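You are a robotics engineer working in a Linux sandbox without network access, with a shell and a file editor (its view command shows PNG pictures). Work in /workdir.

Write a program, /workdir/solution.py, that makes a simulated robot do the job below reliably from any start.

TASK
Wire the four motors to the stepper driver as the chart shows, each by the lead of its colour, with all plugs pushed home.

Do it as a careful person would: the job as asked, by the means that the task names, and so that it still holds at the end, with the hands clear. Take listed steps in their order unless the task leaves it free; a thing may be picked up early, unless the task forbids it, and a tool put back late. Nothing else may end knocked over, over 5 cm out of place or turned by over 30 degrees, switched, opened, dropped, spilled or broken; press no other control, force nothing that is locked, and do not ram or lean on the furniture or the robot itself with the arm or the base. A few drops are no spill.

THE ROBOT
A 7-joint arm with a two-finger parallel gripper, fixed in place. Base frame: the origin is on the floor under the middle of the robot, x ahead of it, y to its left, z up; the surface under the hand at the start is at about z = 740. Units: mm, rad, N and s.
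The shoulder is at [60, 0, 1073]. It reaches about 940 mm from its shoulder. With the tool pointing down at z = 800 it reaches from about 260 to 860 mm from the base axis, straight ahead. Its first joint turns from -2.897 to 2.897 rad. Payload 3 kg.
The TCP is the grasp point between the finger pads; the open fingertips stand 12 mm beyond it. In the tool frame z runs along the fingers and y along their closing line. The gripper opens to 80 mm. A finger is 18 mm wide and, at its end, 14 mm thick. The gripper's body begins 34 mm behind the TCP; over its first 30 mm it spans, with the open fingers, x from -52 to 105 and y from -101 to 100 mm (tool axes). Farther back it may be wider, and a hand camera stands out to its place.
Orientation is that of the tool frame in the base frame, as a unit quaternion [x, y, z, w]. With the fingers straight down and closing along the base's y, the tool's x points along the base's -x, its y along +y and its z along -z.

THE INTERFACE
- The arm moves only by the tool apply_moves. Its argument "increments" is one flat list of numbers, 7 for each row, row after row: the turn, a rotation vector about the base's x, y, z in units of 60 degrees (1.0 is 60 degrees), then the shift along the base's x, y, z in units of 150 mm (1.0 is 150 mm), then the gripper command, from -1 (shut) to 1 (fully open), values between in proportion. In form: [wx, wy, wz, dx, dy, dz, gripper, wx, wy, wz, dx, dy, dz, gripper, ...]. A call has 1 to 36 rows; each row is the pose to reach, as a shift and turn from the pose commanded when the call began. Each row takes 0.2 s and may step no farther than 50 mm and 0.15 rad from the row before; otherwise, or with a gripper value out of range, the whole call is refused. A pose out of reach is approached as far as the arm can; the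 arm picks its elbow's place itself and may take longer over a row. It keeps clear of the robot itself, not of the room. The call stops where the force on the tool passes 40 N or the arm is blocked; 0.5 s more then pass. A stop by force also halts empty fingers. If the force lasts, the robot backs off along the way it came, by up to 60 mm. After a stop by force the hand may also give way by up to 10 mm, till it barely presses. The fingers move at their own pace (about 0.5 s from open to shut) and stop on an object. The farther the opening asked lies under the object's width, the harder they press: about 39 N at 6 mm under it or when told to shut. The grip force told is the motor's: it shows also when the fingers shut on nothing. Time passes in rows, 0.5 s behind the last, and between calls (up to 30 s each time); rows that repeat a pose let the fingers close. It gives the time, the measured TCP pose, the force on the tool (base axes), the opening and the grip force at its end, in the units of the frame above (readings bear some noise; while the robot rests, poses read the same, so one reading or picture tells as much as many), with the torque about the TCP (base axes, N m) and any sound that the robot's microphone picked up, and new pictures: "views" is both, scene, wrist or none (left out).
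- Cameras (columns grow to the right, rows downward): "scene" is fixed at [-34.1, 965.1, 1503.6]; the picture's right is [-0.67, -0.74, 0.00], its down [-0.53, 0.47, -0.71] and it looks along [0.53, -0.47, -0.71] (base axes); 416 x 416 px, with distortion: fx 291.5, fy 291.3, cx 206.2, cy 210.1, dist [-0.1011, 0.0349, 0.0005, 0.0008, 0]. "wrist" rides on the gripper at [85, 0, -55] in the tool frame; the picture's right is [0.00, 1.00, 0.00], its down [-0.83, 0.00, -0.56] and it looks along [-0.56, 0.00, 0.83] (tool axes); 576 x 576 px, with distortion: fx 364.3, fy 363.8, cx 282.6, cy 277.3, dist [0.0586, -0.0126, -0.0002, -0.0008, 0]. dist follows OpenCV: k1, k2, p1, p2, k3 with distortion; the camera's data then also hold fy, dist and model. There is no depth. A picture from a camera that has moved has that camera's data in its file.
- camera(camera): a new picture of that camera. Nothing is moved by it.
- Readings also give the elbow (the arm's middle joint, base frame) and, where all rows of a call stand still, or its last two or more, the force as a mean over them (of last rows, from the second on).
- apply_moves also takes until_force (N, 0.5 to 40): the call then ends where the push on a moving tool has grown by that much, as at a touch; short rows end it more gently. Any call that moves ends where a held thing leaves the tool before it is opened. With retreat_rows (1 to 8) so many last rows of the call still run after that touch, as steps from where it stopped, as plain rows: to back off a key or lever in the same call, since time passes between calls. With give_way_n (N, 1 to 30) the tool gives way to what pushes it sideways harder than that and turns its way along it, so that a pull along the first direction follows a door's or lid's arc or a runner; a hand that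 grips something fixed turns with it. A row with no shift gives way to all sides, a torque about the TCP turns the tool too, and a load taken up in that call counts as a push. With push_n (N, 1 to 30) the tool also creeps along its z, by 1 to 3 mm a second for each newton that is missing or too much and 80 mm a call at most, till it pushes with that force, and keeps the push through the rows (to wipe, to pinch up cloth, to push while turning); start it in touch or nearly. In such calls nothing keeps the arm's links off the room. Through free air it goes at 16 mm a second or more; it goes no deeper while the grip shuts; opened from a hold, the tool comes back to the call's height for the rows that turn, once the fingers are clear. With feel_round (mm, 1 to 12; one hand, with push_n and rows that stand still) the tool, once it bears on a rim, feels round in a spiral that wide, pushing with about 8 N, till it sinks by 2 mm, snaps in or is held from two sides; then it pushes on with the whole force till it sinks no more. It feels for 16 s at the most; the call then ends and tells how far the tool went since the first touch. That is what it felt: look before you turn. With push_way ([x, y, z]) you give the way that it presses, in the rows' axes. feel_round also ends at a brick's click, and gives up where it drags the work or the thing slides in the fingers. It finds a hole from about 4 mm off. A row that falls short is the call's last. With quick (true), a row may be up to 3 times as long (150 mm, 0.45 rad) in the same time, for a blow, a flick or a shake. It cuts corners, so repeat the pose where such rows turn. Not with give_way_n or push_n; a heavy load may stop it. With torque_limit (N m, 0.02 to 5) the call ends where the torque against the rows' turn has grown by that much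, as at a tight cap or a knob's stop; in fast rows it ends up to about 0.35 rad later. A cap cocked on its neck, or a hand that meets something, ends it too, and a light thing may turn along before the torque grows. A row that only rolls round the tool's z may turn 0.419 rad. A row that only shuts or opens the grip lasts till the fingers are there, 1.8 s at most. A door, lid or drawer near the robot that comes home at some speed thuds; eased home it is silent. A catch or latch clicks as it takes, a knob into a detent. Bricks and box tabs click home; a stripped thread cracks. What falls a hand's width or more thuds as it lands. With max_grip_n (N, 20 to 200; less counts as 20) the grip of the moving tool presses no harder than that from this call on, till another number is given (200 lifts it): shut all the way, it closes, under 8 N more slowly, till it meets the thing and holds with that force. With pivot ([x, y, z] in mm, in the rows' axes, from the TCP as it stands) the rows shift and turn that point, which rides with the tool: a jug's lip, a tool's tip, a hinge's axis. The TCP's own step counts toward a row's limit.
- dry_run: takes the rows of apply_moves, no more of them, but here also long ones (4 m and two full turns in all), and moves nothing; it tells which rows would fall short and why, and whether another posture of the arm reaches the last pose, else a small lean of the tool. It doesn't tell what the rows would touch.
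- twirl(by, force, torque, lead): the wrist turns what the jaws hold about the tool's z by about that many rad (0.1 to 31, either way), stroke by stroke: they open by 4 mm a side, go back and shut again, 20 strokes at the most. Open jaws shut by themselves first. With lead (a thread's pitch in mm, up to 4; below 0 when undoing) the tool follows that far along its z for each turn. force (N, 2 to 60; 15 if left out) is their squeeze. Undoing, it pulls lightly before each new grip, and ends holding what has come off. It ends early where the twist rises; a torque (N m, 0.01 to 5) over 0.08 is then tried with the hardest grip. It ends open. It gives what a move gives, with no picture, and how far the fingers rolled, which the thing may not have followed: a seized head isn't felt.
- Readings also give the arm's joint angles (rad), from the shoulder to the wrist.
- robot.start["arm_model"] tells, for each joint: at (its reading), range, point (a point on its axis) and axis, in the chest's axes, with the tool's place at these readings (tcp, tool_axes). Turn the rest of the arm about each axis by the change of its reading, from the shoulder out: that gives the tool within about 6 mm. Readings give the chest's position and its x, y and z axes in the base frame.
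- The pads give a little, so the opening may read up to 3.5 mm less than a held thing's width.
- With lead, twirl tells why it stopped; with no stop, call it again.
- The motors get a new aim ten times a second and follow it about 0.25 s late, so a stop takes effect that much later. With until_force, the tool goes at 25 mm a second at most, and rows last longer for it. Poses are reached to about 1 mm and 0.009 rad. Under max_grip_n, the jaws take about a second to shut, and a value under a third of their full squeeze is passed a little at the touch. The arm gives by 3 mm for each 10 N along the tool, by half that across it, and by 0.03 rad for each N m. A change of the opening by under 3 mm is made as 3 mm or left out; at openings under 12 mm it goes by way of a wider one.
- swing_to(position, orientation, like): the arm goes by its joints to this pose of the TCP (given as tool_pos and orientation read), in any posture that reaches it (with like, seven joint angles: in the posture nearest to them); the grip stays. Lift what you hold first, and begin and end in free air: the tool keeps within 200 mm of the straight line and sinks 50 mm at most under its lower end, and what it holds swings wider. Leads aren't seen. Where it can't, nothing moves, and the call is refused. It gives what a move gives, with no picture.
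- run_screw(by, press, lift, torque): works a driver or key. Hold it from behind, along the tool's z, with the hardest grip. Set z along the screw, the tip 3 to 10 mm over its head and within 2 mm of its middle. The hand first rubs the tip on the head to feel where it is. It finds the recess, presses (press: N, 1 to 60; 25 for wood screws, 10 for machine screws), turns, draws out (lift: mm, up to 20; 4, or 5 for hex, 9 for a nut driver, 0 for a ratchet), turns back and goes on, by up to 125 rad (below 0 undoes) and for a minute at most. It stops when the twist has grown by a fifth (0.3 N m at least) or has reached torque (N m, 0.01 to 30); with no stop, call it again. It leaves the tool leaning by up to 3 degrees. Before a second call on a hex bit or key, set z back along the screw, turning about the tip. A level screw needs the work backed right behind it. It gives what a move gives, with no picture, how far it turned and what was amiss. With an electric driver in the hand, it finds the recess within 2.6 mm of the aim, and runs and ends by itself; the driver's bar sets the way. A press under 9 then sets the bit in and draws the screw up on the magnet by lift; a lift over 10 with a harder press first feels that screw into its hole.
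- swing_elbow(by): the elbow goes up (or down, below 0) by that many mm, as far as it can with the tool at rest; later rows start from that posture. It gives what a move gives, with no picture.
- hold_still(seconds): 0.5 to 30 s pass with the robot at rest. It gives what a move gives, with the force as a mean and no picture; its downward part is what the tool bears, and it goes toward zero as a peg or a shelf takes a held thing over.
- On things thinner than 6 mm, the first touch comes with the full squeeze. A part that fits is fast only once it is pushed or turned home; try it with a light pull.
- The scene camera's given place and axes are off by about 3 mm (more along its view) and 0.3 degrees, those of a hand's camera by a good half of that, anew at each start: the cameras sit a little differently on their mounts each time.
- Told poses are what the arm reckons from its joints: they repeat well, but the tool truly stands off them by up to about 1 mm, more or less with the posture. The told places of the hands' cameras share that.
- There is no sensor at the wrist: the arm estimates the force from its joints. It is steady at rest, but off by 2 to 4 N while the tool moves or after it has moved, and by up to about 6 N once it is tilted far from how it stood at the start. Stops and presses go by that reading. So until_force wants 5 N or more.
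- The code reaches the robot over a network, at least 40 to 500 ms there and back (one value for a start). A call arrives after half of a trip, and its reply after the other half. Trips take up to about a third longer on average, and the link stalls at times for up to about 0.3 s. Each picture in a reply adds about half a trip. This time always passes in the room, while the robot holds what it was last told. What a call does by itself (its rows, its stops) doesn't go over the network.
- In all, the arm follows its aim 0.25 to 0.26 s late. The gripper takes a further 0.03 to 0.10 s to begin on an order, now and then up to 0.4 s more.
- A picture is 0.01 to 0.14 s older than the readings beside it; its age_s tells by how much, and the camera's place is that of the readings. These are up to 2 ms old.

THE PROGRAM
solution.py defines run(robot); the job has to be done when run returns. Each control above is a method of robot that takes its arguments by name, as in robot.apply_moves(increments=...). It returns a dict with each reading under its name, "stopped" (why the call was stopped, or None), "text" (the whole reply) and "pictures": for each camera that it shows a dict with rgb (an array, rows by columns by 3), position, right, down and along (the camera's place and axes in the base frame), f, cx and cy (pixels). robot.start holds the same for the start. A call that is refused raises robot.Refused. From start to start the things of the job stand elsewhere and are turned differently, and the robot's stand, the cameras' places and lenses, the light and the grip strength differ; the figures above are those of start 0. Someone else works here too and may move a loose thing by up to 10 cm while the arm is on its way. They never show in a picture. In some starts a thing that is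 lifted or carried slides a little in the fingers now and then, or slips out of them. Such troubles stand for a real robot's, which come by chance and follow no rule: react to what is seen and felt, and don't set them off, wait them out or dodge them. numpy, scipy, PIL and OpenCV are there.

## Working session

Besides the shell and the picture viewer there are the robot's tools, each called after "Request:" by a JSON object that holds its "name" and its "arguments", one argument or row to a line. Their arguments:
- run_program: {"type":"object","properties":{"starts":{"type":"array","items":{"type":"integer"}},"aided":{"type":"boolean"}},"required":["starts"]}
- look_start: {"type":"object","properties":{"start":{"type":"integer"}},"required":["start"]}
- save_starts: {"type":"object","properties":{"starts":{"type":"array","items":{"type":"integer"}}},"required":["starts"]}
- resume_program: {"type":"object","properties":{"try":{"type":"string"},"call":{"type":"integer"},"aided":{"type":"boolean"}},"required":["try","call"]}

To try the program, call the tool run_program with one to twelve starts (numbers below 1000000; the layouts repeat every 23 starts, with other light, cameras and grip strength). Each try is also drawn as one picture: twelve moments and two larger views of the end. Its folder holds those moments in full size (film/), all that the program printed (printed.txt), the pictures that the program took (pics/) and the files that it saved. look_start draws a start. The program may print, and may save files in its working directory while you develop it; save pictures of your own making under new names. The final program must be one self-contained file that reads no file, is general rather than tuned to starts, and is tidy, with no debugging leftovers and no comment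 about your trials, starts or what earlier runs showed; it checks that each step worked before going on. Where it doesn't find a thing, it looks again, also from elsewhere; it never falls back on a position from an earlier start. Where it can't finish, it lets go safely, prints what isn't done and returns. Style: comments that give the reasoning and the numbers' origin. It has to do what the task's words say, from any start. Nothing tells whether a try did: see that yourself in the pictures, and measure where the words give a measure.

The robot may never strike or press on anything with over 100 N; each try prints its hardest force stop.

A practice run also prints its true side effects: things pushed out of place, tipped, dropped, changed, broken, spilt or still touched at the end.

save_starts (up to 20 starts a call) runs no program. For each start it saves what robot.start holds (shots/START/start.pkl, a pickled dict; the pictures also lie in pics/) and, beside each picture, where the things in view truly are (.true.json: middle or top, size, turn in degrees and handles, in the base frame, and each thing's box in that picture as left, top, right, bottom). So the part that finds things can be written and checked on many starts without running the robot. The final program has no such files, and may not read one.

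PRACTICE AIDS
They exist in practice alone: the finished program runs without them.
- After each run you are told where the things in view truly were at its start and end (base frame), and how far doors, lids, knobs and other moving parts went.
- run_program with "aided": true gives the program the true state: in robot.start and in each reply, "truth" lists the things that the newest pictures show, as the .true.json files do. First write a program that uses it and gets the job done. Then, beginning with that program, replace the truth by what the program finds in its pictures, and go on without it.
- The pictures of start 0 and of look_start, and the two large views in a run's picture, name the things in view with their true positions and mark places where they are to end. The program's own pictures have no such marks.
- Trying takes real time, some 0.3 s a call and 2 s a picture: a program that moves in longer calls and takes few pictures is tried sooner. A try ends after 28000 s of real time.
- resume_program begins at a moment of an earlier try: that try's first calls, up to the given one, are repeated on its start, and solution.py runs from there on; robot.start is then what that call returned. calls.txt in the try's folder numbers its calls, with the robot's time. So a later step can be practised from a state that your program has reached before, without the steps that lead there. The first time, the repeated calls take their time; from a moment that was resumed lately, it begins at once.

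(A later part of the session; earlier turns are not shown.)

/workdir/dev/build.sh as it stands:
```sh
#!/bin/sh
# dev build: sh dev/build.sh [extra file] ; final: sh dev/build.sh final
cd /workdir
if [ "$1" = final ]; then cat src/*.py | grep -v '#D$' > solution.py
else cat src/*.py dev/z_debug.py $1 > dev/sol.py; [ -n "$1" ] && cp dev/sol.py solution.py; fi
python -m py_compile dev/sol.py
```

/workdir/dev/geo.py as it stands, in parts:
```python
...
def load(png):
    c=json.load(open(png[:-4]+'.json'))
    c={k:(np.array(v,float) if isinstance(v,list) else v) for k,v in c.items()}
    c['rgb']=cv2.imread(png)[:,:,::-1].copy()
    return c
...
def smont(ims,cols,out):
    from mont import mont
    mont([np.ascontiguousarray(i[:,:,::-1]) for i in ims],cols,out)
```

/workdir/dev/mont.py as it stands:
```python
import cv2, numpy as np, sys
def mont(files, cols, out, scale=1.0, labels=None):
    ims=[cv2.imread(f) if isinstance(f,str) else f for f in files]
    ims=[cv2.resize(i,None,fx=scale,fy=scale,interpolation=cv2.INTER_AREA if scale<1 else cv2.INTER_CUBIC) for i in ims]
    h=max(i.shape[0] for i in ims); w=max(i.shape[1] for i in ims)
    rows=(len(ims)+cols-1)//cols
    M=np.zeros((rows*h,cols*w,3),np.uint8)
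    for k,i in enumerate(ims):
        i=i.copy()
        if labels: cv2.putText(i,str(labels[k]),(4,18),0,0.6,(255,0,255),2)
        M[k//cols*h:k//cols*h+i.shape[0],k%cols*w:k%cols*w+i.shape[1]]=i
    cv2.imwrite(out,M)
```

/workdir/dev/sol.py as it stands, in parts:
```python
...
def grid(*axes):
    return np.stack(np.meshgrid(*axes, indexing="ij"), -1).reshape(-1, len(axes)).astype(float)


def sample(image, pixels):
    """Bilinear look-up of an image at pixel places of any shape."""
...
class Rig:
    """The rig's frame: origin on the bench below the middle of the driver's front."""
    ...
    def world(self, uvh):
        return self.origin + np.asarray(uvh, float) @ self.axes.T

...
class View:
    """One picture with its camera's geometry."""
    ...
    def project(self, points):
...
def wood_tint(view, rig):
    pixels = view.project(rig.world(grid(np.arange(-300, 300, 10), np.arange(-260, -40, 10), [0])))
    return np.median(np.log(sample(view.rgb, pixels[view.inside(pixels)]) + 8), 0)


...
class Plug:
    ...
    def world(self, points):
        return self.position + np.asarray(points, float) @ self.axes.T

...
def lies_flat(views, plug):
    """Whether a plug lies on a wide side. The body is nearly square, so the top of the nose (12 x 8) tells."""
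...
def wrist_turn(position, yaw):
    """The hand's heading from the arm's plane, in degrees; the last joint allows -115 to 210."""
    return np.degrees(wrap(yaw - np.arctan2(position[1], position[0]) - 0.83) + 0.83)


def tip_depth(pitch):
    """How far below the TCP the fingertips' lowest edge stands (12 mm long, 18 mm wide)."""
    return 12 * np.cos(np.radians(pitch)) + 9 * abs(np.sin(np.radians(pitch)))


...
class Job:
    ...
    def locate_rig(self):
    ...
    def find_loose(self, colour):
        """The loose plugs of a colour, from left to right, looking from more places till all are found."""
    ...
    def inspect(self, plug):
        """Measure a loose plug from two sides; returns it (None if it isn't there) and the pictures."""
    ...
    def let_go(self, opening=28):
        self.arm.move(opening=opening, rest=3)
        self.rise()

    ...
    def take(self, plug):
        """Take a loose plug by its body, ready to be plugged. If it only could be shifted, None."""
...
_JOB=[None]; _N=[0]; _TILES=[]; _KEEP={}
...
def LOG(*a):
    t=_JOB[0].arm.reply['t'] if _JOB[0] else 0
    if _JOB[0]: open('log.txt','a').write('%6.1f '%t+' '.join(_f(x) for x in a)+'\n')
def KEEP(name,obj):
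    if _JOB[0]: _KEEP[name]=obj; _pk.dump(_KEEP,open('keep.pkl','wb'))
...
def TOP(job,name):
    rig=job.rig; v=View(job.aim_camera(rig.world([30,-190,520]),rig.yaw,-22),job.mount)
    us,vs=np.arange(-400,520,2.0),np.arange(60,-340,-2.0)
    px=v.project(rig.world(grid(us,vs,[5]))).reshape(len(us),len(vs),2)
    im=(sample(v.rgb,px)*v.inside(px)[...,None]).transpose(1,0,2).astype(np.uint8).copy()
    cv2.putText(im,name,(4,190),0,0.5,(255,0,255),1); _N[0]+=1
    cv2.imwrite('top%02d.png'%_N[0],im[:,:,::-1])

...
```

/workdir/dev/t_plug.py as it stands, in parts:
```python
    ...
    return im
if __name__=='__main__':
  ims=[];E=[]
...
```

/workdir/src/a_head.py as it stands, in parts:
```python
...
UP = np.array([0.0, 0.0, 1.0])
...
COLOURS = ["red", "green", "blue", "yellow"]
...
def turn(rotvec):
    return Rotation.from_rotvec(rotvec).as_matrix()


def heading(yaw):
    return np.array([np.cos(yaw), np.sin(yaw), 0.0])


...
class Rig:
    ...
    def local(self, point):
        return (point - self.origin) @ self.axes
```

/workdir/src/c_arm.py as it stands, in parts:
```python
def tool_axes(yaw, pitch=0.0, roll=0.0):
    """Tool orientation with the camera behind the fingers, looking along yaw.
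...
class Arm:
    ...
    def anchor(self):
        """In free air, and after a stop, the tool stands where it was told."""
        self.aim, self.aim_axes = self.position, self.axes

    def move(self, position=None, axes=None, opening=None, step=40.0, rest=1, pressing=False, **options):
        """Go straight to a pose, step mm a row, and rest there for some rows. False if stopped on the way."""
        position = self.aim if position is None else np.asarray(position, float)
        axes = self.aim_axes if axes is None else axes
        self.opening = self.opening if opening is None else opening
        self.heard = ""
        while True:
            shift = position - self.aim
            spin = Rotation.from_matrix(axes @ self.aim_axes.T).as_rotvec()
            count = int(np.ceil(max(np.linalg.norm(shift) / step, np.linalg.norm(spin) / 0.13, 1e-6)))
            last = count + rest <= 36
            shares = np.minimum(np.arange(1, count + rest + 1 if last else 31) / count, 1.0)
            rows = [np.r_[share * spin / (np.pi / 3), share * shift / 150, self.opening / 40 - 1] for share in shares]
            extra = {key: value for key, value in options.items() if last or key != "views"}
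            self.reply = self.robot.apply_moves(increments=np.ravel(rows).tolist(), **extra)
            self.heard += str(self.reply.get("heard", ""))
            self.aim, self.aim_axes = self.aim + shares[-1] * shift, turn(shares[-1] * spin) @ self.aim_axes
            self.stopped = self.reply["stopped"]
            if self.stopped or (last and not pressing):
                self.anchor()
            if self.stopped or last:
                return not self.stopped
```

```bash
cd /workdir && ls dev runs | head -100; cat dev/tops.py dev/geo.py dev/pics.py dev/t_slid.py; python dev/tops.py 010 0,2,5,15,16,19,21 0.7
```

```text
dev:
__pycache__
a.png
b.png
base.py
build.sh
cal.pkl
coarse.pkl
data.py
geo.py
mont.py
o.txt
pics.py
r_direct.py
r_park.py
s1.png
s2.png
sol.py
t_cal.py
t_col.py
t_hold.py
t_over.py
t_plug.py
t_rig.py
t_slid.py
tops.py
w1.png
w2.png
z_debug.py

runs:
002_start1
004_start0
005_start0
006_start0
007_start0
008_start1
008_start10
008_start11
008_start12
008_start14
008_start17
008_start18
008_start20
008_start3
008_start4
008_start7
008_start8
009_start14
009_start17
010_start0
010_start13
010_start14
010_start15
010_start16
010_start19
010_start2
010_start21
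010_start22
010_start5
010_start6
010_start9
import sys,glob; sys.path.insert(0,'dev')
from mont import mont
import numpy as np
run=sys.argv[1]; starts=sys.argv[2].split(','); sc=float(sys.argv[3]) if len(sys.argv)>3 else 0.7
rows=[sorted(glob.glob(f'runs/{run}_start{s}/top*.png')) for s in starts]
n=max(map(len,rows)); fs=[];lab=[]
for s,r in zip(starts,rows):
    fs+=r+[np.zeros((200,460,3),np.uint8)]*(n-len(r)); lab+=[s]+['']*(n-1)
mont(fs,n,'dev/a.png',sc,lab)
import cv2, numpy as np, json, pickle, glob, os
def load(png):
    c=json.load(open(png[:-4]+'.json'))
    c={k:(np.array(v,float) if isinstance(v,list) else v) for k,v in c.items()}
    c['rgb']=cv2.imread(png)[:,:,::-1].copy()
    return c
def Rcam(c): 
    R=np.array([c['right'],c['down'],c['along']],float)
    u,_,v=np.linalg.svd(R); return u@v
def project(c,P):
    P=np.asarray(P,float); q=(P-c['position'])@Rcam(c).T
    z=np.maximum(q[...,2],1e-3); x=q[...,0]/z; y=q[...,1]/z
    k1,k2,p1,p2,k3=c.get('dist',np.zeros(5)); r2=np.minimum(x*x+y*y,3)
    d=1+k1*r2+k2*r2*r2+k3*r2**3
    xd=x*d+2*p1*x*y+p2*(r2+2*x*x); yd=y*d+p1*(r2+2*y*y)+2*p2*x*y
    return np.stack([c['f']*xd+c['cx'],c.get('fy',c['f'])*yd+c['cy']],-1)
def ray(c,uv):
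    uv=np.asarray(uv,float).reshape(-1,1,2)
    K=np.array([[c['f'],0,c['cx']],[0,c.get('fy',c['f']),c['cy']],[0,0,1]])
    n=cv2.undistortPoints(uv,K,np.array(c.get('dist',np.zeros(5)),float)).reshape(-1,2)
    d=np.c_[n,np.ones(len(n))]@Rcam(c)
    return d/np.linalg.norm(d,axis=1,keepdims=True)
def onz(c,uv,z):
    d=ray(c,uv); t=(z-c['position'][2])/d[:,2]
    return c['position']+d*t[:,None]
def onplane(c,uv,p0,n):
    d=ray(c,uv); t=((np.array(p0)-c['position'])@n)/(d@n)
    return c['position']+d*t[:,None]
def tri(cs,uvs):
    A=np.zeros((3,3));b=np.zeros(3)
    for c,uv in zip(cs,uvs):
        d=ray(c,uv)[0];M=np.eye(3)-np.outer(d,d);A+=M;b+=M@c['position']
    P=np.linalg.solve(A,b)
    return P,[np.round(project(c,P)-uv,1) for c,uv in zip(cs,uvs)]
def rectify(c,o,a,b,ar,br,res):
    A,B=np.meshgrid(np.arange(ar[0],ar[1],res),np.arange(br[0],br[1],res))
    P=np.array(o,float)+A[...,None]*np.array(a)+B[...,None]*np.array(b)
    uv=project(c,P).astype(np.float32)
    return cv2.remap(c['rgb'],uv[...,0],uv[...,1],cv2.INTER_CUBIC)
def save(f,rgb): cv2.imwrite(f,np.ascontiguousarray(rgb[:,:,::-1]))
def crop(c,x0,y0,x1,y1,k,gain=1.0,grid=20,gamma=1.0):
    im=c['rgb'] if isinstance(c,dict) else c
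    a=im[y0:y1,x0:x1].astype(np.float32)
    a=np.clip(255*(np.clip(a*gain,0,255)/255)**gamma,0,255).astype(np.uint8)
    a=cv2.resize(a,None,fx=k,fy=k,interpolation=cv2.INTER_CUBIC)
    if grid:
        for x in range((x0//grid+1)*grid,x1,grid):
            X=int((x-x0+.5)*k); cv2.line(a,(X,0),(X,8),(255,0,255),1); cv2.putText(a,str(x),(X-12,20),0,0.4,(255,0,255),1)
        for y in range((y0//grid+1)*grid,y1,grid):
            Y=int((y-y0+.5)*k); cv2.line(a,(0,Y),(8,Y),(255,0,255),1); cv2.putText(a,str(y),(10,Y+4),0,0.4,(255,0,255),1)
    return a
def smont(ims,cols,out):
    from mont import mont
    mont([np.ascontiguousarray(i[:,:,::-1]) for i in ims],cols,out)
"""pics.py run start t0 t1 [cols scale]: wrist pictures taken between two times (times come from the log's PIC lines or by order)"""
import sys,glob,json,re; sys.path.insert(0,'dev')
from mont import mont
run=f'runs/{sys.argv[1]}_start{sys.argv[2]}'; t0,t1=map(float,sys.argv[3:5])
fs=sorted(glob.glob(run+'/pics/*_wrist.png'))[1:]
import os
if os.path.exists(run+'/pictimes.txt'):
    ts=[float(l) for l in open(run+'/pictimes.txt')]
else:
    T=float(open(run+'/calls.txt').read().split('\n')[-2].split()[1]); N=int(os.path.basename(fs[-1])[:3]); ts=[int(os.path.basename(f)[:3])*T/N for f in fs]
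sel=[(f,t) for f,t in zip(fs,ts) if t0<=t<=t1]
print(len(fs),len(ts),len(sel))
mont([f for f,t in sel],int(sys.argv[5]) if len(sys.argv)>5 else 5,sys.argv[7] if len(sys.argv)>7 else 'dev/a.png',float(sys.argv[6]) if len(sys.argv)>6 else 0.55,['%.0f %s'%(t,f[-13:-10]) for f,t in sel])
import sys,time,pickle,glob,json; sys.path.insert(0,'dev')
from sol import *; import geo
def extent(view,colour):
    # rows in which the colour fills the gap between the pads
    x=view.centre[0]; share=view.shares[250:470,int(x)-45:int(x)+46,colour]
    width=(share>0.35).sum(1); full=np.percentile(width,80)
    rows=np.flatnonzero(width>0.78*full)
    return rows[0]+250,rows[-1]+250,full
for run in sorted(glob.glob('runs/010_start*'))+['runs/009_start17']:
    o,y,m,wood=pickle.load(open(run+'/keep.pkl','rb'))['cal']; rig=Rig(o,y)
    fs=sorted(glob.glob(run+'/pics/*wrist.json')); P=[rig.local(np.array(json.load(open(f))['position'])) for f in fs]
    out=[]
    for k in range(1,len(fs)):
        if 60<P[k][2]<90 and abs(P[k][1]+160)<15 and P[k-1][2]<70:
            vs=[HandView(geo.load(fs[j][:-4]+'png'),m,wood,14) for j in (k-1,k)]
            c=np.argmax(vs[0].shares[360:430,265:300].sum((0,1)))
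            a,b=extent(vs[0],c),extent(vs[1],c)
            out.append('%s%s %d/%d'%(COLOURS[c][0],fs[k][-14:-11] if max(abs(b[0]-a[0]),abs(b[1]-a[1]))>3 else '',b[0]-a[0],b[1]-a[1]))
    print(run[9:],' '.join(out))
```

View /workdir/dev/a.png

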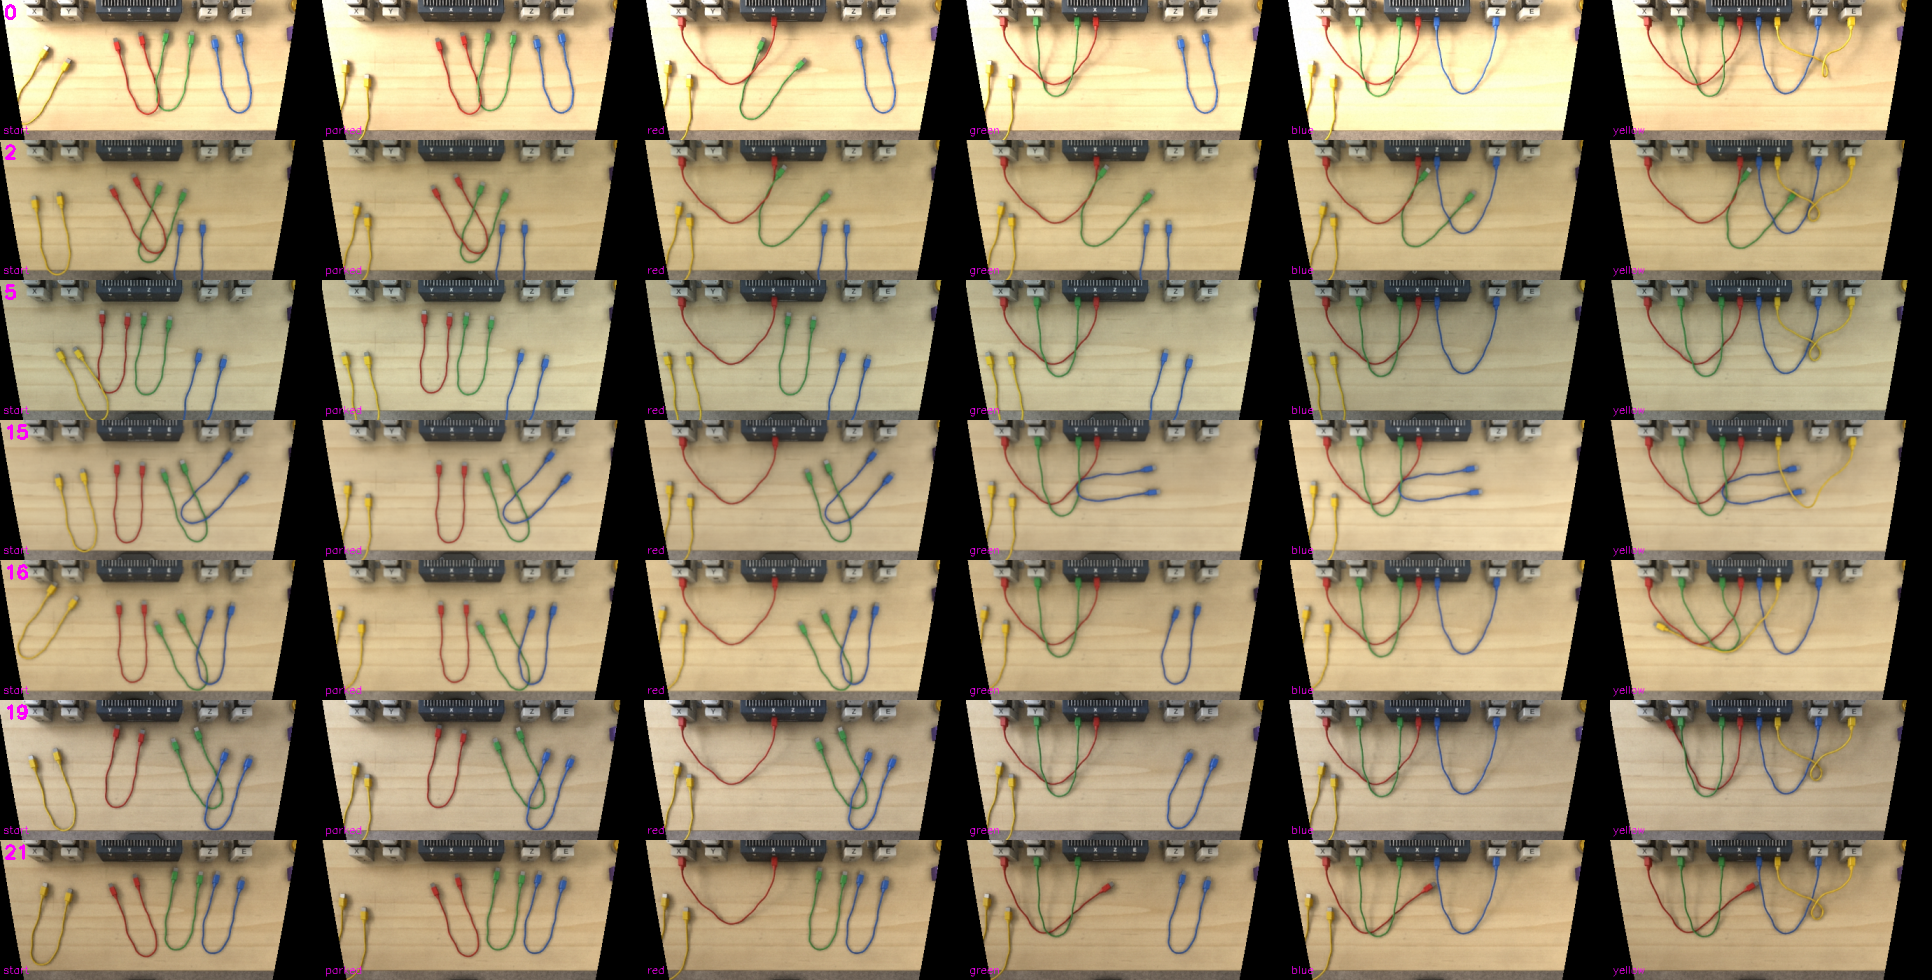

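```bash
cd /workdir && cat dev/data.py; cat dev/t_over.py | head -30; cat dev/mont.py
```

```text
import pickle,glob
S=[1,3,4,7,8,10,11,12,14,17,18,20]
def D(i): return pickle.load(open(f'/workdir/runs/008_start{i}/data.pkl','rb'))
import sys; sys.path.insert(0,'dev')
from sol import *; from data import *; import geo
cal=pickle.load(open('dev/cal.pkl','rb'))
ims=[]
for i in S:
    d=D(i); o,y,m=cal[i]; rig=Rig(o,y); v=View(d['over'],m)
    us,vs=np.arange(-380,380,1.5),np.arange(60,-330,-1.5)
    px=v.project(rig.world(grid(us,vs,[5]))).reshape(len(us),len(vs),2)
    im=sample(v.rgb,px).transpose(1,0,2).astype(np.uint8).copy()
    cv2.putText(im,str(i),(4,20),0,0.7,(255,0,255),2)
    ims.append(im)
geo.smont(ims,3,'dev/a.png')
import cv2, numpy as np, sys
def mont(files, cols, out, scale=1.0, labels=None):
    ims=[cv2.imread(f) if isinstance(f,str) else f for f in files]
    ims=[cv2.resize(i,None,fx=scale,fy=scale,interpolation=cv2.INTER_AREA if scale<1 else cv2.INTER_CUBIC) for i in ims]
    h=max(i.shape[0] for i in ims); w=max(i.shape[1] for i in ims)
    rows=(len(ims)+cols-1)//cols
    M=np.zeros((rows*h,cols*w,3),np.uint8)
    for k,i in enumerate(ims):
        i=i.copy()
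        if labels: cv2.putText(i,str(labels[k]),(4,18),0,0.6,(255,0,255),2)
        M[k//cols*h:k//cols*h+i.shape[0],k%cols*w:k%cols*w+i.shape[1]]=i
    cv2.imwrite(out,M)
```

```bash
cd /workdir && cat > dev/overs.py <<'E'
# overview pictures of all 23 layouts: returns (picture, rig, mount, wood)
import sys; sys.path.insert(0,'dev')
from sol import *; from data import *; import geo, pickle
cal=pickle.load(open('dev/cal.pkl','rb'))
def over(i):
    if i in S:
        d=D(i); o,y,m=cal[i]; p=d['over']
    else:
        k=pickle.load(open(f'runs/010_start{i}/keep.pkl','rb')); o,y,m,_=k['cal']; p=k['over']
    rig=Rig(o,y); return p,rig,m,wood_tint(View(p,m),rig)
if __name__=='__main__':
    ims=[]
    for i in range(23):
        p,rig,m,w=over(i); v=View(p,m)
        us,vs=np.arange(-380,380,2.0),np.arange(30,-330,-2.0)
        px=v.project(rig.world(grid(us,vs,[5]))).reshape(len(us),len(vs),2)
        im=sample(v.rgb,px).transpose(1,0,2).astype(np.uint8).copy()
        r=[np.linalg.norm(rig.world([u,-150,0])[:2]) for u in (-350,0,330)]
        cv2.putText(im,'%d  r %.0f %.0f %.0f'%(i,*r),(4,175),0,0.5,(255,0,255),1)
        ims.append(im)
    geo.smont(ims,5,'dev/a.png')
E
sh dev/build.sh; python dev/overs.py
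```

```text
(no output)
```

View /workdir/dev/a.png

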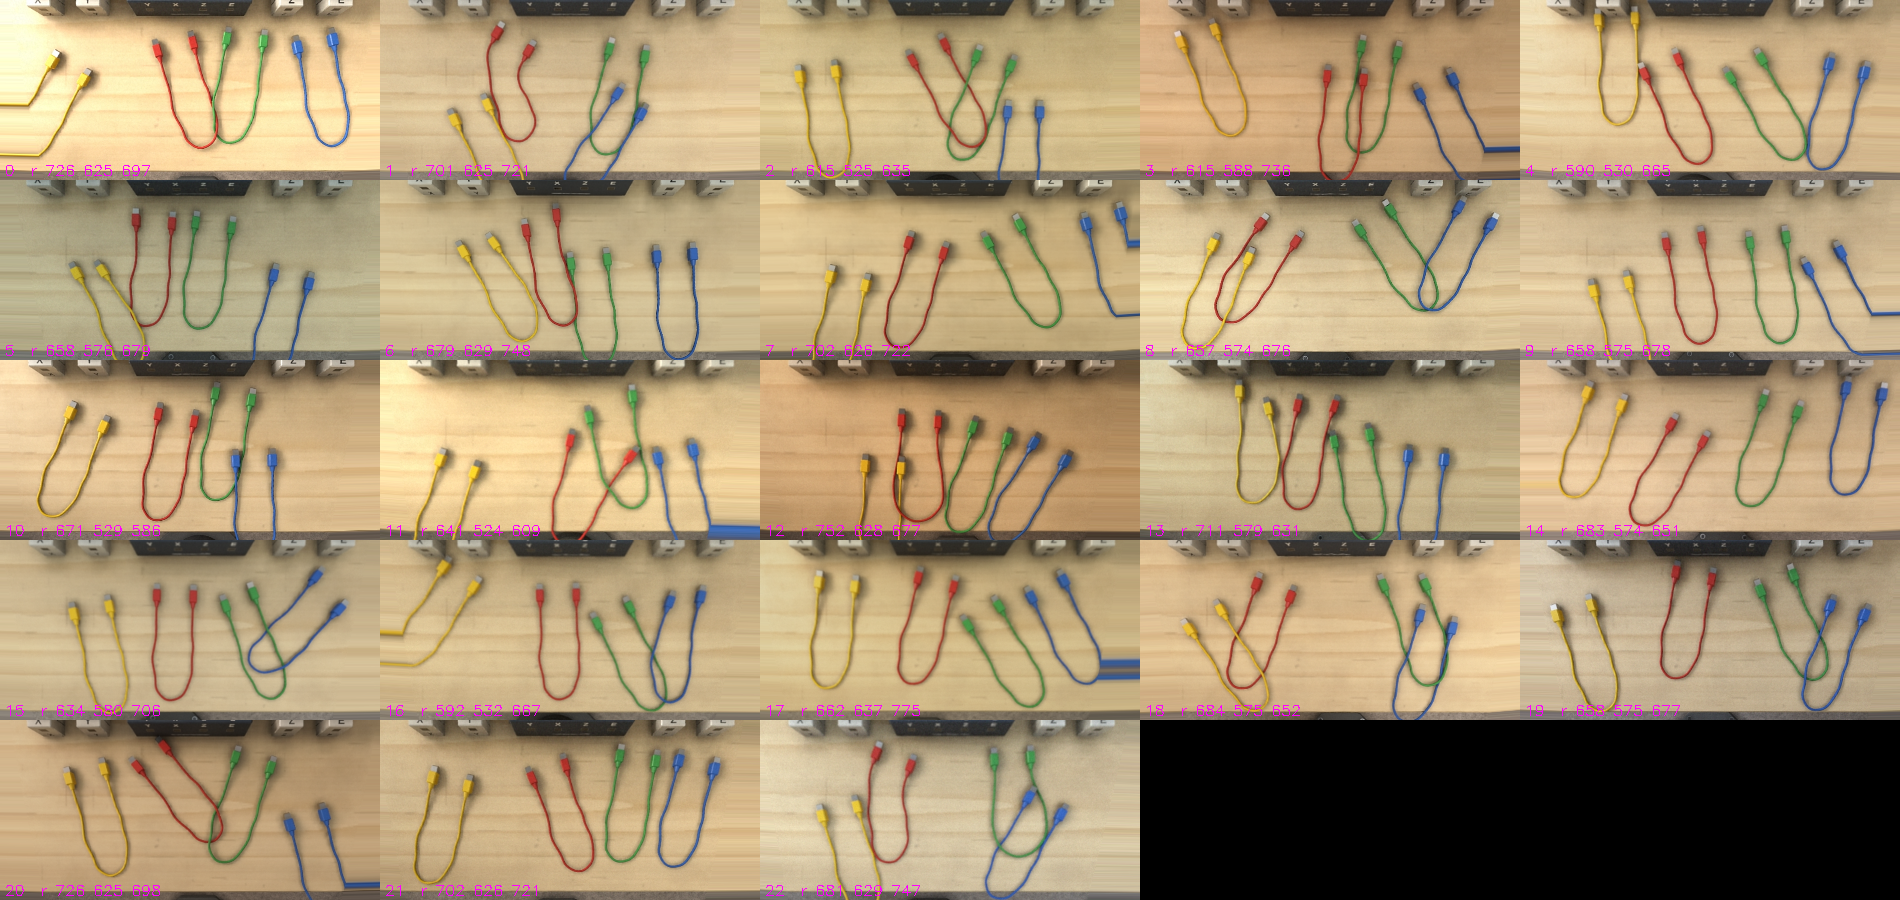

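```bash
cd /workdir && python - <<'E'
import re
s=open('src/c_arm.py').read()
i=s.index("    def move(")
s=s[:i]+'''    def move(self, position=None, axes=None, opening=None, step=40.0, rest=1, ease=False, pressing=False, **options):
        """Go straight to a pose, step mm a row, and rest there for some rows. False if stopped on the way.

        With ease it starts and ends slowly, so that a hanging lead doesn't swing.
        """
        start, start_axes = self.aim, self.aim_axes
        shift = np.zeros(3) if position is None else position - start
        spin = Rotation.from_matrix(np.eye(3) if axes is None else axes @ start_axes.T).as_rotvec()
        self.opening = self.opening if opening is None else opening
        count = int(np.ceil(max(np.linalg.norm(shift) / step, np.linalg.norm(spin) / 0.13, 1e-6) * (1.5 if ease else 1)))
        shares = np.minimum(np.arange(1, count + rest + 1) / count, 1.0)
        if ease:
            shares = shares ** 2 * (3 - 2 * shares)
        self.heard, done = "", 0.0
        for batch in np.array_split(shares, (len(shares) + 35) // 36):        # a call has 36 rows at most
            rows = [np.r_[share * spin / (np.pi / 3), share * shift / 150, self.opening / 40 - 1] for share in batch - done]
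            self.reply = self.robot.apply_moves(increments=np.ravel(rows).tolist(), **options)
            self.heard += str(self.reply.get("heard", ""))
            self.stopped, done = self.reply["stopped"], batch[-1]
            if self.stopped:
                break
        self.aim, self.aim_axes = start + shift, turn(spin) @ start_axes
        if self.stopped or not pressing:
            self.anchor()
        return not self.stopped
'''
open('src/c_arm.py','w').write(s)
E
cat > dev/r_lay.py <<'E'

def snap(job,name):
    p=job.robot.camera(camera='scene')['pictures']['scene']; _N[0]+=1
    cv2.imwrite('sc%02d_%s.png'%(_N[0],name),np.asarray(p['rgb'])[:,:,::-1])
def lay(job,far,near,var):
    arm,rig=job.arm,job.rig
    u,v,h=rig.local(arm.position)
    arm.move(rig.world([u,min(v,-70),62]),step=20,rest=0)
    arm.move(rig.world([u,min(v,-70)-30,500]),tool_axes(rig.yaw,12),step=40,ease=True)
    LOG('up',rig.local(arm.position),arm.width,arm.stopped); snap(job,'up')
    start=rig.world([far[0],far[1]-35,500])
    a=np.radians(170); a=a+np.radians(min(0,200-(wrist_turn(start,rig.yaw)+170)))
    ahead=heading(rig.yaw+a)
    start=rig.world([far[0],far[1],500])+35*ahead
    arm.move(start,tool_axes(rig.yaw+a,12),step=35,ease=True,rest=3)
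    LOG('over',rig.local(arm.position),np.degrees(a),arm.width,arm.stopped,arm.reply['joint angles']); snap(job,'over')
    arm.move(start-UP*(500-var[0]),step=20,rest=0); snap(job,'touch')
    B=start+ahead*var[1]-UP*(500-var[2])
    arm.move(B,step=25,rest=0); snap(job,'B')
    C=rig.world([(far[0]+near[0])/2-20,rig.local(B)[1]-var[3],var[4]])
    arm.move(C,tool_axes(rig.yaw+a/2,12),step=25,rest=0); snap(job,'C')
    arm.move(rig.world([near[0],near[1]-4,62]),tool_axes(rig.yaw,12),step=25,rest=0)
    position=rig.world([near[0],near[1]-4,1.5+tip_depth(12)])
    arm.move(position+20*UP,step=20,rest=0); arm.move(position,step=10,until_force=7)
    job.let_go()
def run(robot):
    job=Job(robot); _JOB[0]=job
    job.locate_rig()
    KEEP('cal',(job.rig.origin,job.rig.yaw,job.mount,job.wood))
    TOP(job,'start')
    job.last_seen={0:-70,1:60,2:200,3:-230}
    vs=[(445,140,330,20,200),(445,170,330,0,230),(430,120,330,40,170)]
    k=int(job.rig.origin[0]*7)%3
    for j,(colour,far,near) in enumerate([(2,(350,-100),(285,-100)),(1,(210,-100),(145,-100)),(3,(300,-110),(75,-60))]):
        for _ in range(3):
            hold=job.take(job.find_loose(colour)[-1])
            if hold is not None: break
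        if hold is None: continue
        var=vs[(k+j)%3]; LOG('VAR',var)
        lay(job,far,near,var); TOP(job,COLOURS[colour]+str((k+j)%3))
        for p in job.find_loose(colour) if job.last_seen.update({colour:250}) is None else []:
            q,views=job.inspect(p)
            if q is not None: LOG('flat',lies_flat(views,q))
E
sh dev/build.sh dev/r_lay.py
```

```text
(no output)
```

Request:
{"name": "run_program", "arguments": {
  "starts": [15,17,18,2]
}}

```text
start 15: the program ran to its end; ended at 212 s after 98 calls; force stops 0; side effects: none; picture: runs/011_start15/film.png
truly, at the start (base frame, mm): motor lead middle [400.0, 338.0, 743.0]; lead plug middle [465.0, 448.0, 747.0], turned -47.0 degrees; lead plug middle [514.0, 396.0, 747.0], turned -47.0 degrees; motor lead middle [525.0, 215.0, 744.0]; lead plug middle [546.0, 338.0, 747.0], turned -25.0 degrees; lead plug middle [602.0, 317.0, 747.0], turned -24.0 degrees; motor lead middle [586.0, 207.0, 744.0]; lead plug middle [715.0, 251.0, 747.0], turned -82.0 degrees; lead plug middle [701.0, 173.0, 747.0], turned -86.0 degrees; motor lead middle [285.0, 417.0, 743.0]; lead plug middle [322.0, 539.0, 747.0], turned -33.0 degrees; lead plug middle [383.0, 499.0, 747.0], turned -33.0 degrees
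truly, at the end (base frame, mm): motor lead middle [400.0, 338.0, 743.0]; lead plug middle [465.0, 448.0, 747.0], turned -47.0 degrees; motor lead middle [532.0, 192.0, 745.0]; lead plug middle [646.0, 235.0, 747.0], turned -72.0 degrees; lead plug middle [605.0, 285.0, 747.0], turned -36.0 degrees; motor lead middle [616.0, 75.0, 743.0]; lead plug middle [661.0, 169.0, 747.0], turned -51.0 degrees; lead plug middle [693.0, 186.0, 747.0], turned -24.0 degrees; motor lead middle [583.0, 226.0, 753.0]; lead plug middle [715.0, 178.0, 756.0], turned -112.0 degrees; dice pack middle [863.0, 113.0, 749.0], turned -41.0 degrees; badge tin middle [919.0, 170.0, 748.0], turned -55.0 degrees

start 17: the program ran to its end; ended at 219 s after 97 calls; force stops 0; side effects: none; picture: runs/011_start17/film.png
truly, at the start (base frame, mm): motor lead middle [476.0, 377.0, 743.0]; lead plug middle [563.0, 470.0, 747.0], turned -59.0 degrees; lead plug middle [600.0, 408.0, 747.0], turned -59.0 degrees; motor lead middle [572.0, 208.0, 743.0]; lead plug middle [565.0, 335.0, 747.0], turned -13.0 degrees; lead plug middle [635.0, 318.0, 747.0], turned -13.0 degrees; motor lead middle [690.0, 158.0, 743.0]; lead plug middle [693.0, 286.0, 747.0], turned -18.0 degrees; lead plug middle [762.0, 264.0, 747.0], turned -18.0 degrees; motor lead middle [343.0, 500.0, 743.0]; lead plug middle [417.0, 604.0, 747.0], turned -52.0 degrees; lead plug middle [461.0, 547.0, 747.0], turned -52.0 degrees
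truly, at the end (base frame, mm): motor lead middle [476.0, 377.0, 743.0]; motor lead middle [603.0, 186.0, 745.0]; lead plug middle [726.0, 188.0, 747.0], turned -89.0 degrees; lead plug middle [675.0, 285.0, 748.0], turned -40.0 degrees; motor lead middle [667.0, 125.0, 744.0]; lead plug middle [778.0, 90.0, 747.0], turned -112.0 degrees; lead plug middle [779.0, 167.0, 748.0], turned -61.0 degrees; motor lead middle [599.0, 213.0, 746.0]; lead plug middle [745.0, 173.0, 747.0], turned 95.0 degrees; dice pack middle [933.0, 113.0, 749.0], turned -41.0 degrees; badge tin middle [990.0, 170.0, 748.0], turned -55.0 degrees

start 18: the program ran to its end; ended at 216 s after 94 calls; force stops 0; side effects: none; picture: runs/011_start18/film.png
truly, at the start (base frame, mm): motor lead middle [258.0, 508.0, 743.0]; lead plug middle [355.0, 592.0, 747.0], turned -66.0 degrees; lead plug middle [385.0, 526.0, 747.0], turned -66.0 degrees; motor lead middle [504.0, 275.0, 744.0]; lead plug middle [530.0, 412.0, 747.0], turned -22.0 degrees; lead plug middle [589.0, 355.0, 747.0], turned -21.0 degrees; motor lead middle [446.0, 228.0, 744.0]; lead plug middle [539.0, 318.0, 747.0], turned -61.0 degrees; lead plug middle [567.0, 256.0, 747.0], turned -59.0 degrees; motor lead middle [204.0, 494.0, 745.0]; lead plug middle [196.0, 623.0, 747.0], turned -12.0 degrees; lead plug middle [267.0, 605.0, 747.0], turned -14.0 degrees
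truly, at the end (base frame, mm): motor lead middle [258.0, 508.0, 743.0]; lead plug middle [355.0, 592.0, 747.0], turned -66.0 degrees; lead plug middle [385.0, 526.0, 747.0], turned -66.0 degrees; motor lead middle [472.0, 234.0, 743.0]; lead plug middle [527.0, 360.0, 747.0], turned -49.0 degrees; lead plug middle [573.0, 294.0, 747.0], turned -31.0 degrees; motor lead middle [567.0, 165.0, 745.0]; lead plug middle [685.0, 208.0, 747.0], turned -73.0 degrees; lead plug middle [631.0, 257.0, 748.0], turned -36.0 degrees; motor lead middle [204.0, 494.0, 745.0]; lead plug middle [196.0, 623.0, 747.0], turned -12.0 degrees; lead plug middle [267.0, 605.0, 747.0], turned -14.0 degrees

start 2: the program ran to its end; ended at 214 s after 102 calls; force stops 0; side effects: none; picture: runs/011_start2/film.png
truly, at the start (base frame, mm): motor lead middle [380.0, 318.0, 745.0]; lead plug middle [382.0, 446.0, 747.0], turned -17.0 degrees; lead plug middle [450.0, 424.0, 747.0], turned -18.0 degrees; motor lead middle [385.0, 279.0, 744.0]; lead plug middle [479.0, 362.0, 747.0], turned -65.0 degrees; lead plug middle [513.0, 300.0, 747.0], turned -66.0 degrees; motor lead middle [376.0, 136.0, 740.0]; lead plug middle [444.0, 241.0, 747.0], turned -51.0 degrees; lead plug middle [488.0, 195.0, 747.0], turned -46.0 degrees; motor lead middle [157.0, 462.0, 743.0]; lead plug middle [201.0, 581.0, 747.0], turned -37.0 degrees; lead plug middle [259.0, 538.0, 747.0], turned -37.0 degrees
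truly, at the end (base frame, mm): motor lead middle [469.0, 214.0, 748.0]; lead plug middle [589.0, 235.0, 748.0], turned -83.0 degrees; motor lead middle [565.0, 94.0, 745.0]; lead plug middle [681.0, 142.0, 747.0], turned -71.0 degrees; lead plug middle [626.0, 188.0, 747.0], turned -32.0 degrees; motor lead middle [519.0, 225.0, 755.0]; lead plug middle [647.0, 175.0, 755.0], turned -114.0 degrees; dice pack middle [792.0, 113.0, 749.0], turned -41.0 degrees; badge tin middle [848.0, 170.0, 748.0], turned -55.0 degrees
```

```bash
cd /workdir && python dev/tops.py 011 15,17,18,2 1.0; grep -v -e hover -e shut -e hold -e grasps runs/011_start17/log.txt | cut -c1-170; python - <<'E'
import sys,glob; sys.path.insert(0,'dev')
from mont import mont
import cv2
fs=sorted(glob.glob('runs/011_start17/sc*.png'))
mont([cv2.imread(f)[20:300,60:340] for f in fs],5,'dev/b.png',1.3,[f[-12:-4] for f in fs])
E
```

```text
   8.1 chart [0 1 1 0 2 3 2 3] [0.28 0.25 0.41 1.82 -0.11 0.65 -0.02]
  20.5 cal 16 [0 1 2 3 4 5 6 7] 0.10 [1.26 -0.04 -1.70] [-0.04 -0.05 -0.17] [639 456 740] 45.0
  30.3 loose blue 1 [[[224 -50.0] 24.0 0.98] [[159 -85.0] 30.0 0.96]]
  37.6   inspect [224 -52.4 7.74] 26.6 rise -2.07 roll -2.96 score 0.70 1
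  37.6    nose 6 [0.51 0.22 0.54 0.73]
  37.6    nose 4 [0.02 0.03 0.09 0.03]
  46.4 VAR [445 140 330 20 200]
  52.5 up [226 -99.2 500] 13.9 None
  56.6 over [262 -111 499] 163 13.9 None [-0.05 0.89 0.96 0.45 -0.54 1.90 -1.28]
  79.9 loose blue 1 [[[287 -96.0] 0.00 0.99] [[357 -162] -72.0 0.97]]
  84.3   inspect [287 -98.0 7.83] -0.42 rise -7.88 roll -1.27 score 0.75 1
  84.3    nose 6 [1.00 0.48 0.43 0.77]
  84.3    nose 4 [0.00 0.01 0.11 0.02]
  84.3 flat 2.48
  89.9   inspect [355 -162 5.75] -68.8 rise -1.47 roll 1.86 score 0.88 9
  89.9    nose 6 [0.53 0.13 0.13 0.14]
  89.9    nose 4 [0.04 0.05 0.05 0.02]
  89.9 flat 1.19
  95.0 loose green 1 [[[96.0 -103] 30.0 1.00] [[35.0 -141] 30.0 0.99]]
 100.0   inspect [95.6 -102 6.97] 31.8 rise -0.58 roll 1.10 score 1.00 1
 100.0    nose 6 [0.46 0.19 0.51 0.81]
 100.0    nose 4 [0.01 0.05 0.13 0.01]
 108.6 VAR [445 170 330 0 230]
 114.7 up [98.2 -135 499] 14.1 None
 122.0 over [181 -137 499] 170 14.1 None [0.14 0.85 0.79 0.39 -0.52 2.18 -2.67]
 145.5 loose green 1 [[[249 -130] -42.0 0.99] [[145 -100.0] 6.00 0.99]]
 149.9   inspect [146 -99.2 7.80] 4.91 rise -6.63 roll 1.41 score 1.00 1
 149.9    nose 6 [0.94 0.45 0.57 0.83]
 149.9    nose 4 [0.04 0.05 0.14 0.01]
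 149.9 flat 2.20
 154.8   inspect [248 -131 7.01] -44.4 rise -1.05 roll 0.45 score 1.00 1
 154.8    nose 6 [1.14 0.51 0.37 0.27]
 154.8    nose 4 [0.01 0.06 0.09 0.02]
 154.8 flat 2.05
 158.8 loose yellow 1 [[[-262 -55.0] -6.00 0.93] [[-190 -65.0] -6.00 0.91]]
 163.5   inspect [-191 -64.5 5.93] -7.12 rise -0.81 roll 0.02 score 0.92 1
 163.5    nose 6 [0.79 0.31 0.33 0.34]
 163.5    nose 4 [0.01 0.09 0.05 0.02]
 172.3 VAR [430 120 330 40 170]
 178.4 up [-192 -100 500] 13.9 None
 185.2 over [184 -136 500] 166 14.1 None [0.22 0.77 0.35 0.45 -0.14 2.12 -2.61]
 208.6 loose yellow 1 [[[81.0 -63.0] 12.0 0.99] [[275 -128] -42.0 0.96]]
 213.3   inspect [80.3 -61.8 8.94] 7.37 rise 9.16 roll -0.70 score 0.99 1
 213.3    nose 6 [0.22 0.14 0.16 0.16]
 213.3    nose 4 [0.01 0.09 0.04 0.05]
 213.3 flat 1.02
 218.6   inspect [273 -128 6.99] -40.2 rise 0.46 roll -2.23 score 1.00 1
 218.6    nose 6 [1.56 0.61 1.30 0.30]
 218.6    nose 4 [0.03 0.19 0.25 0.02]
 218.6 flat 1.96
```

View /workdir/dev/a.png

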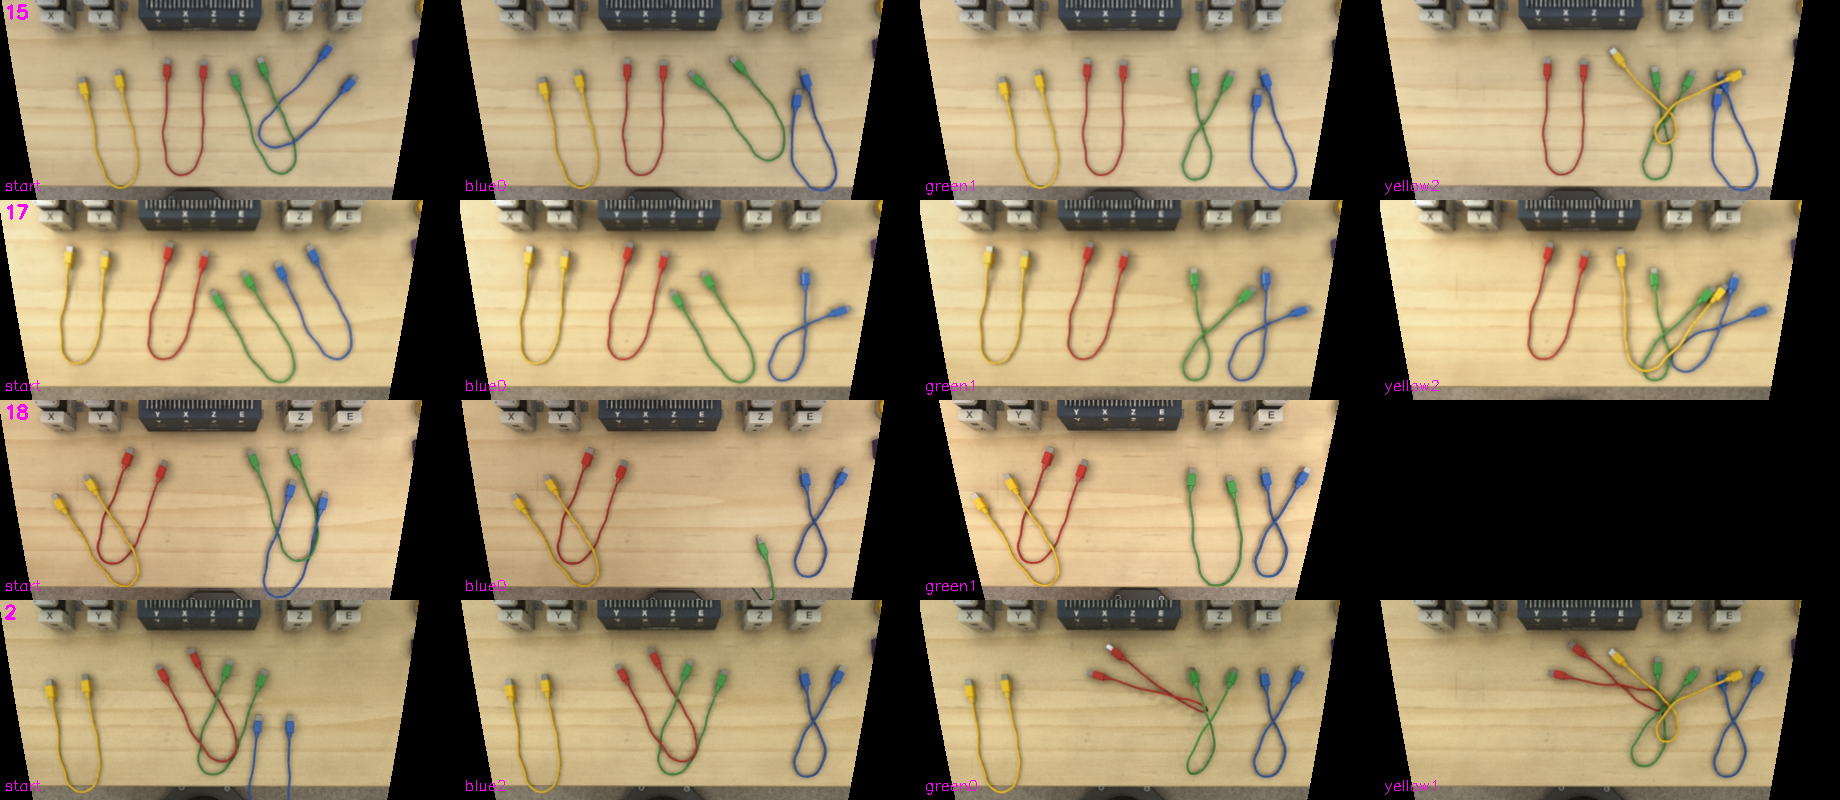

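View /workdir/dev/b.png

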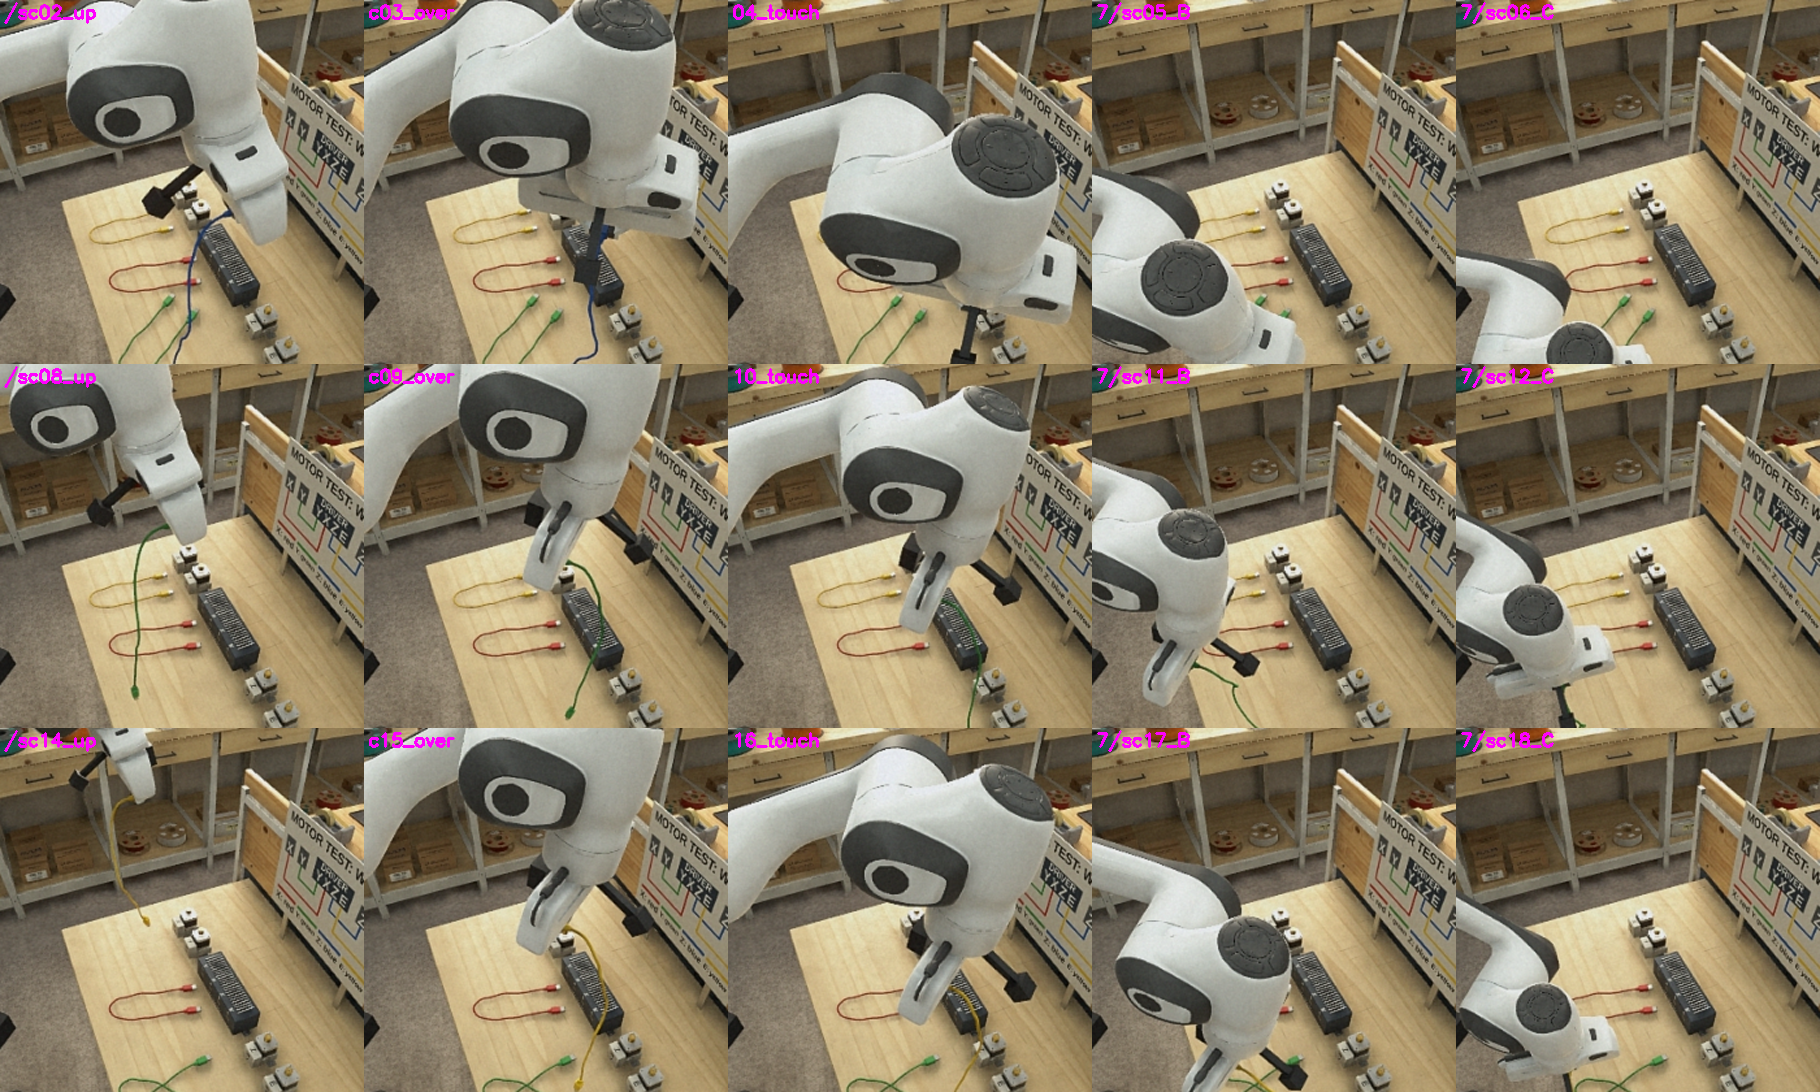

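```bash
cd /workdir && cat > dev/t_cross.py <<'E'
import sys; sys.path.insert(0,'dev')
from overs import *
import glob,json
ims=[]
for i,(u0,v0) in [(0,(60,-210)),(1,(90,-250)),(2,(30,-200)),(3,(-30,-220)),(8,(190,-190)),(8,(-200,-190)),(10,(90,-210)),(11,(90,-200)),(12,(-100,-220)),(15,(150,-200)),(16,(170,-220)),(18,(190,-220)),(18,(-170,-220)),(19,(190,-210)),(20,(50,-220)),(22,(140,-220)),(6,(0,-200)),(5,(-120,-240))]:
    p,rig,m,w=over(i); ps=[p]
    if i in S: d=D(i); ps+=[d['surveyL'],d['surveyR']]
    vs=[View(q,m) for q in ps]
    v=min(vs,key=lambda v:np.linalg.norm(v.position-rig.world([u0,v0,0])))
    us,ws=np.arange(u0-75,u0+75,0.5),np.arange(v0+85,v0-85,-0.5)
    px=v.project(rig.world(grid(us,ws,[3]))).reshape(len(us),len(ws),2)
    im=cv2.remap(v.rgb,px.astype(np.float32),None,cv2.INTER_CUBIC).transpose(1,0,2).clip(0,255).astype(np.uint8).copy()
    cv2.putText(im,'%d'%i,(4,18),0,0.6,(255,0,255),2); ims.append(im)
geo.smont(ims,6,'dev/a.png')
E
python dev/t_cross.py
```

```text
(no output)
```

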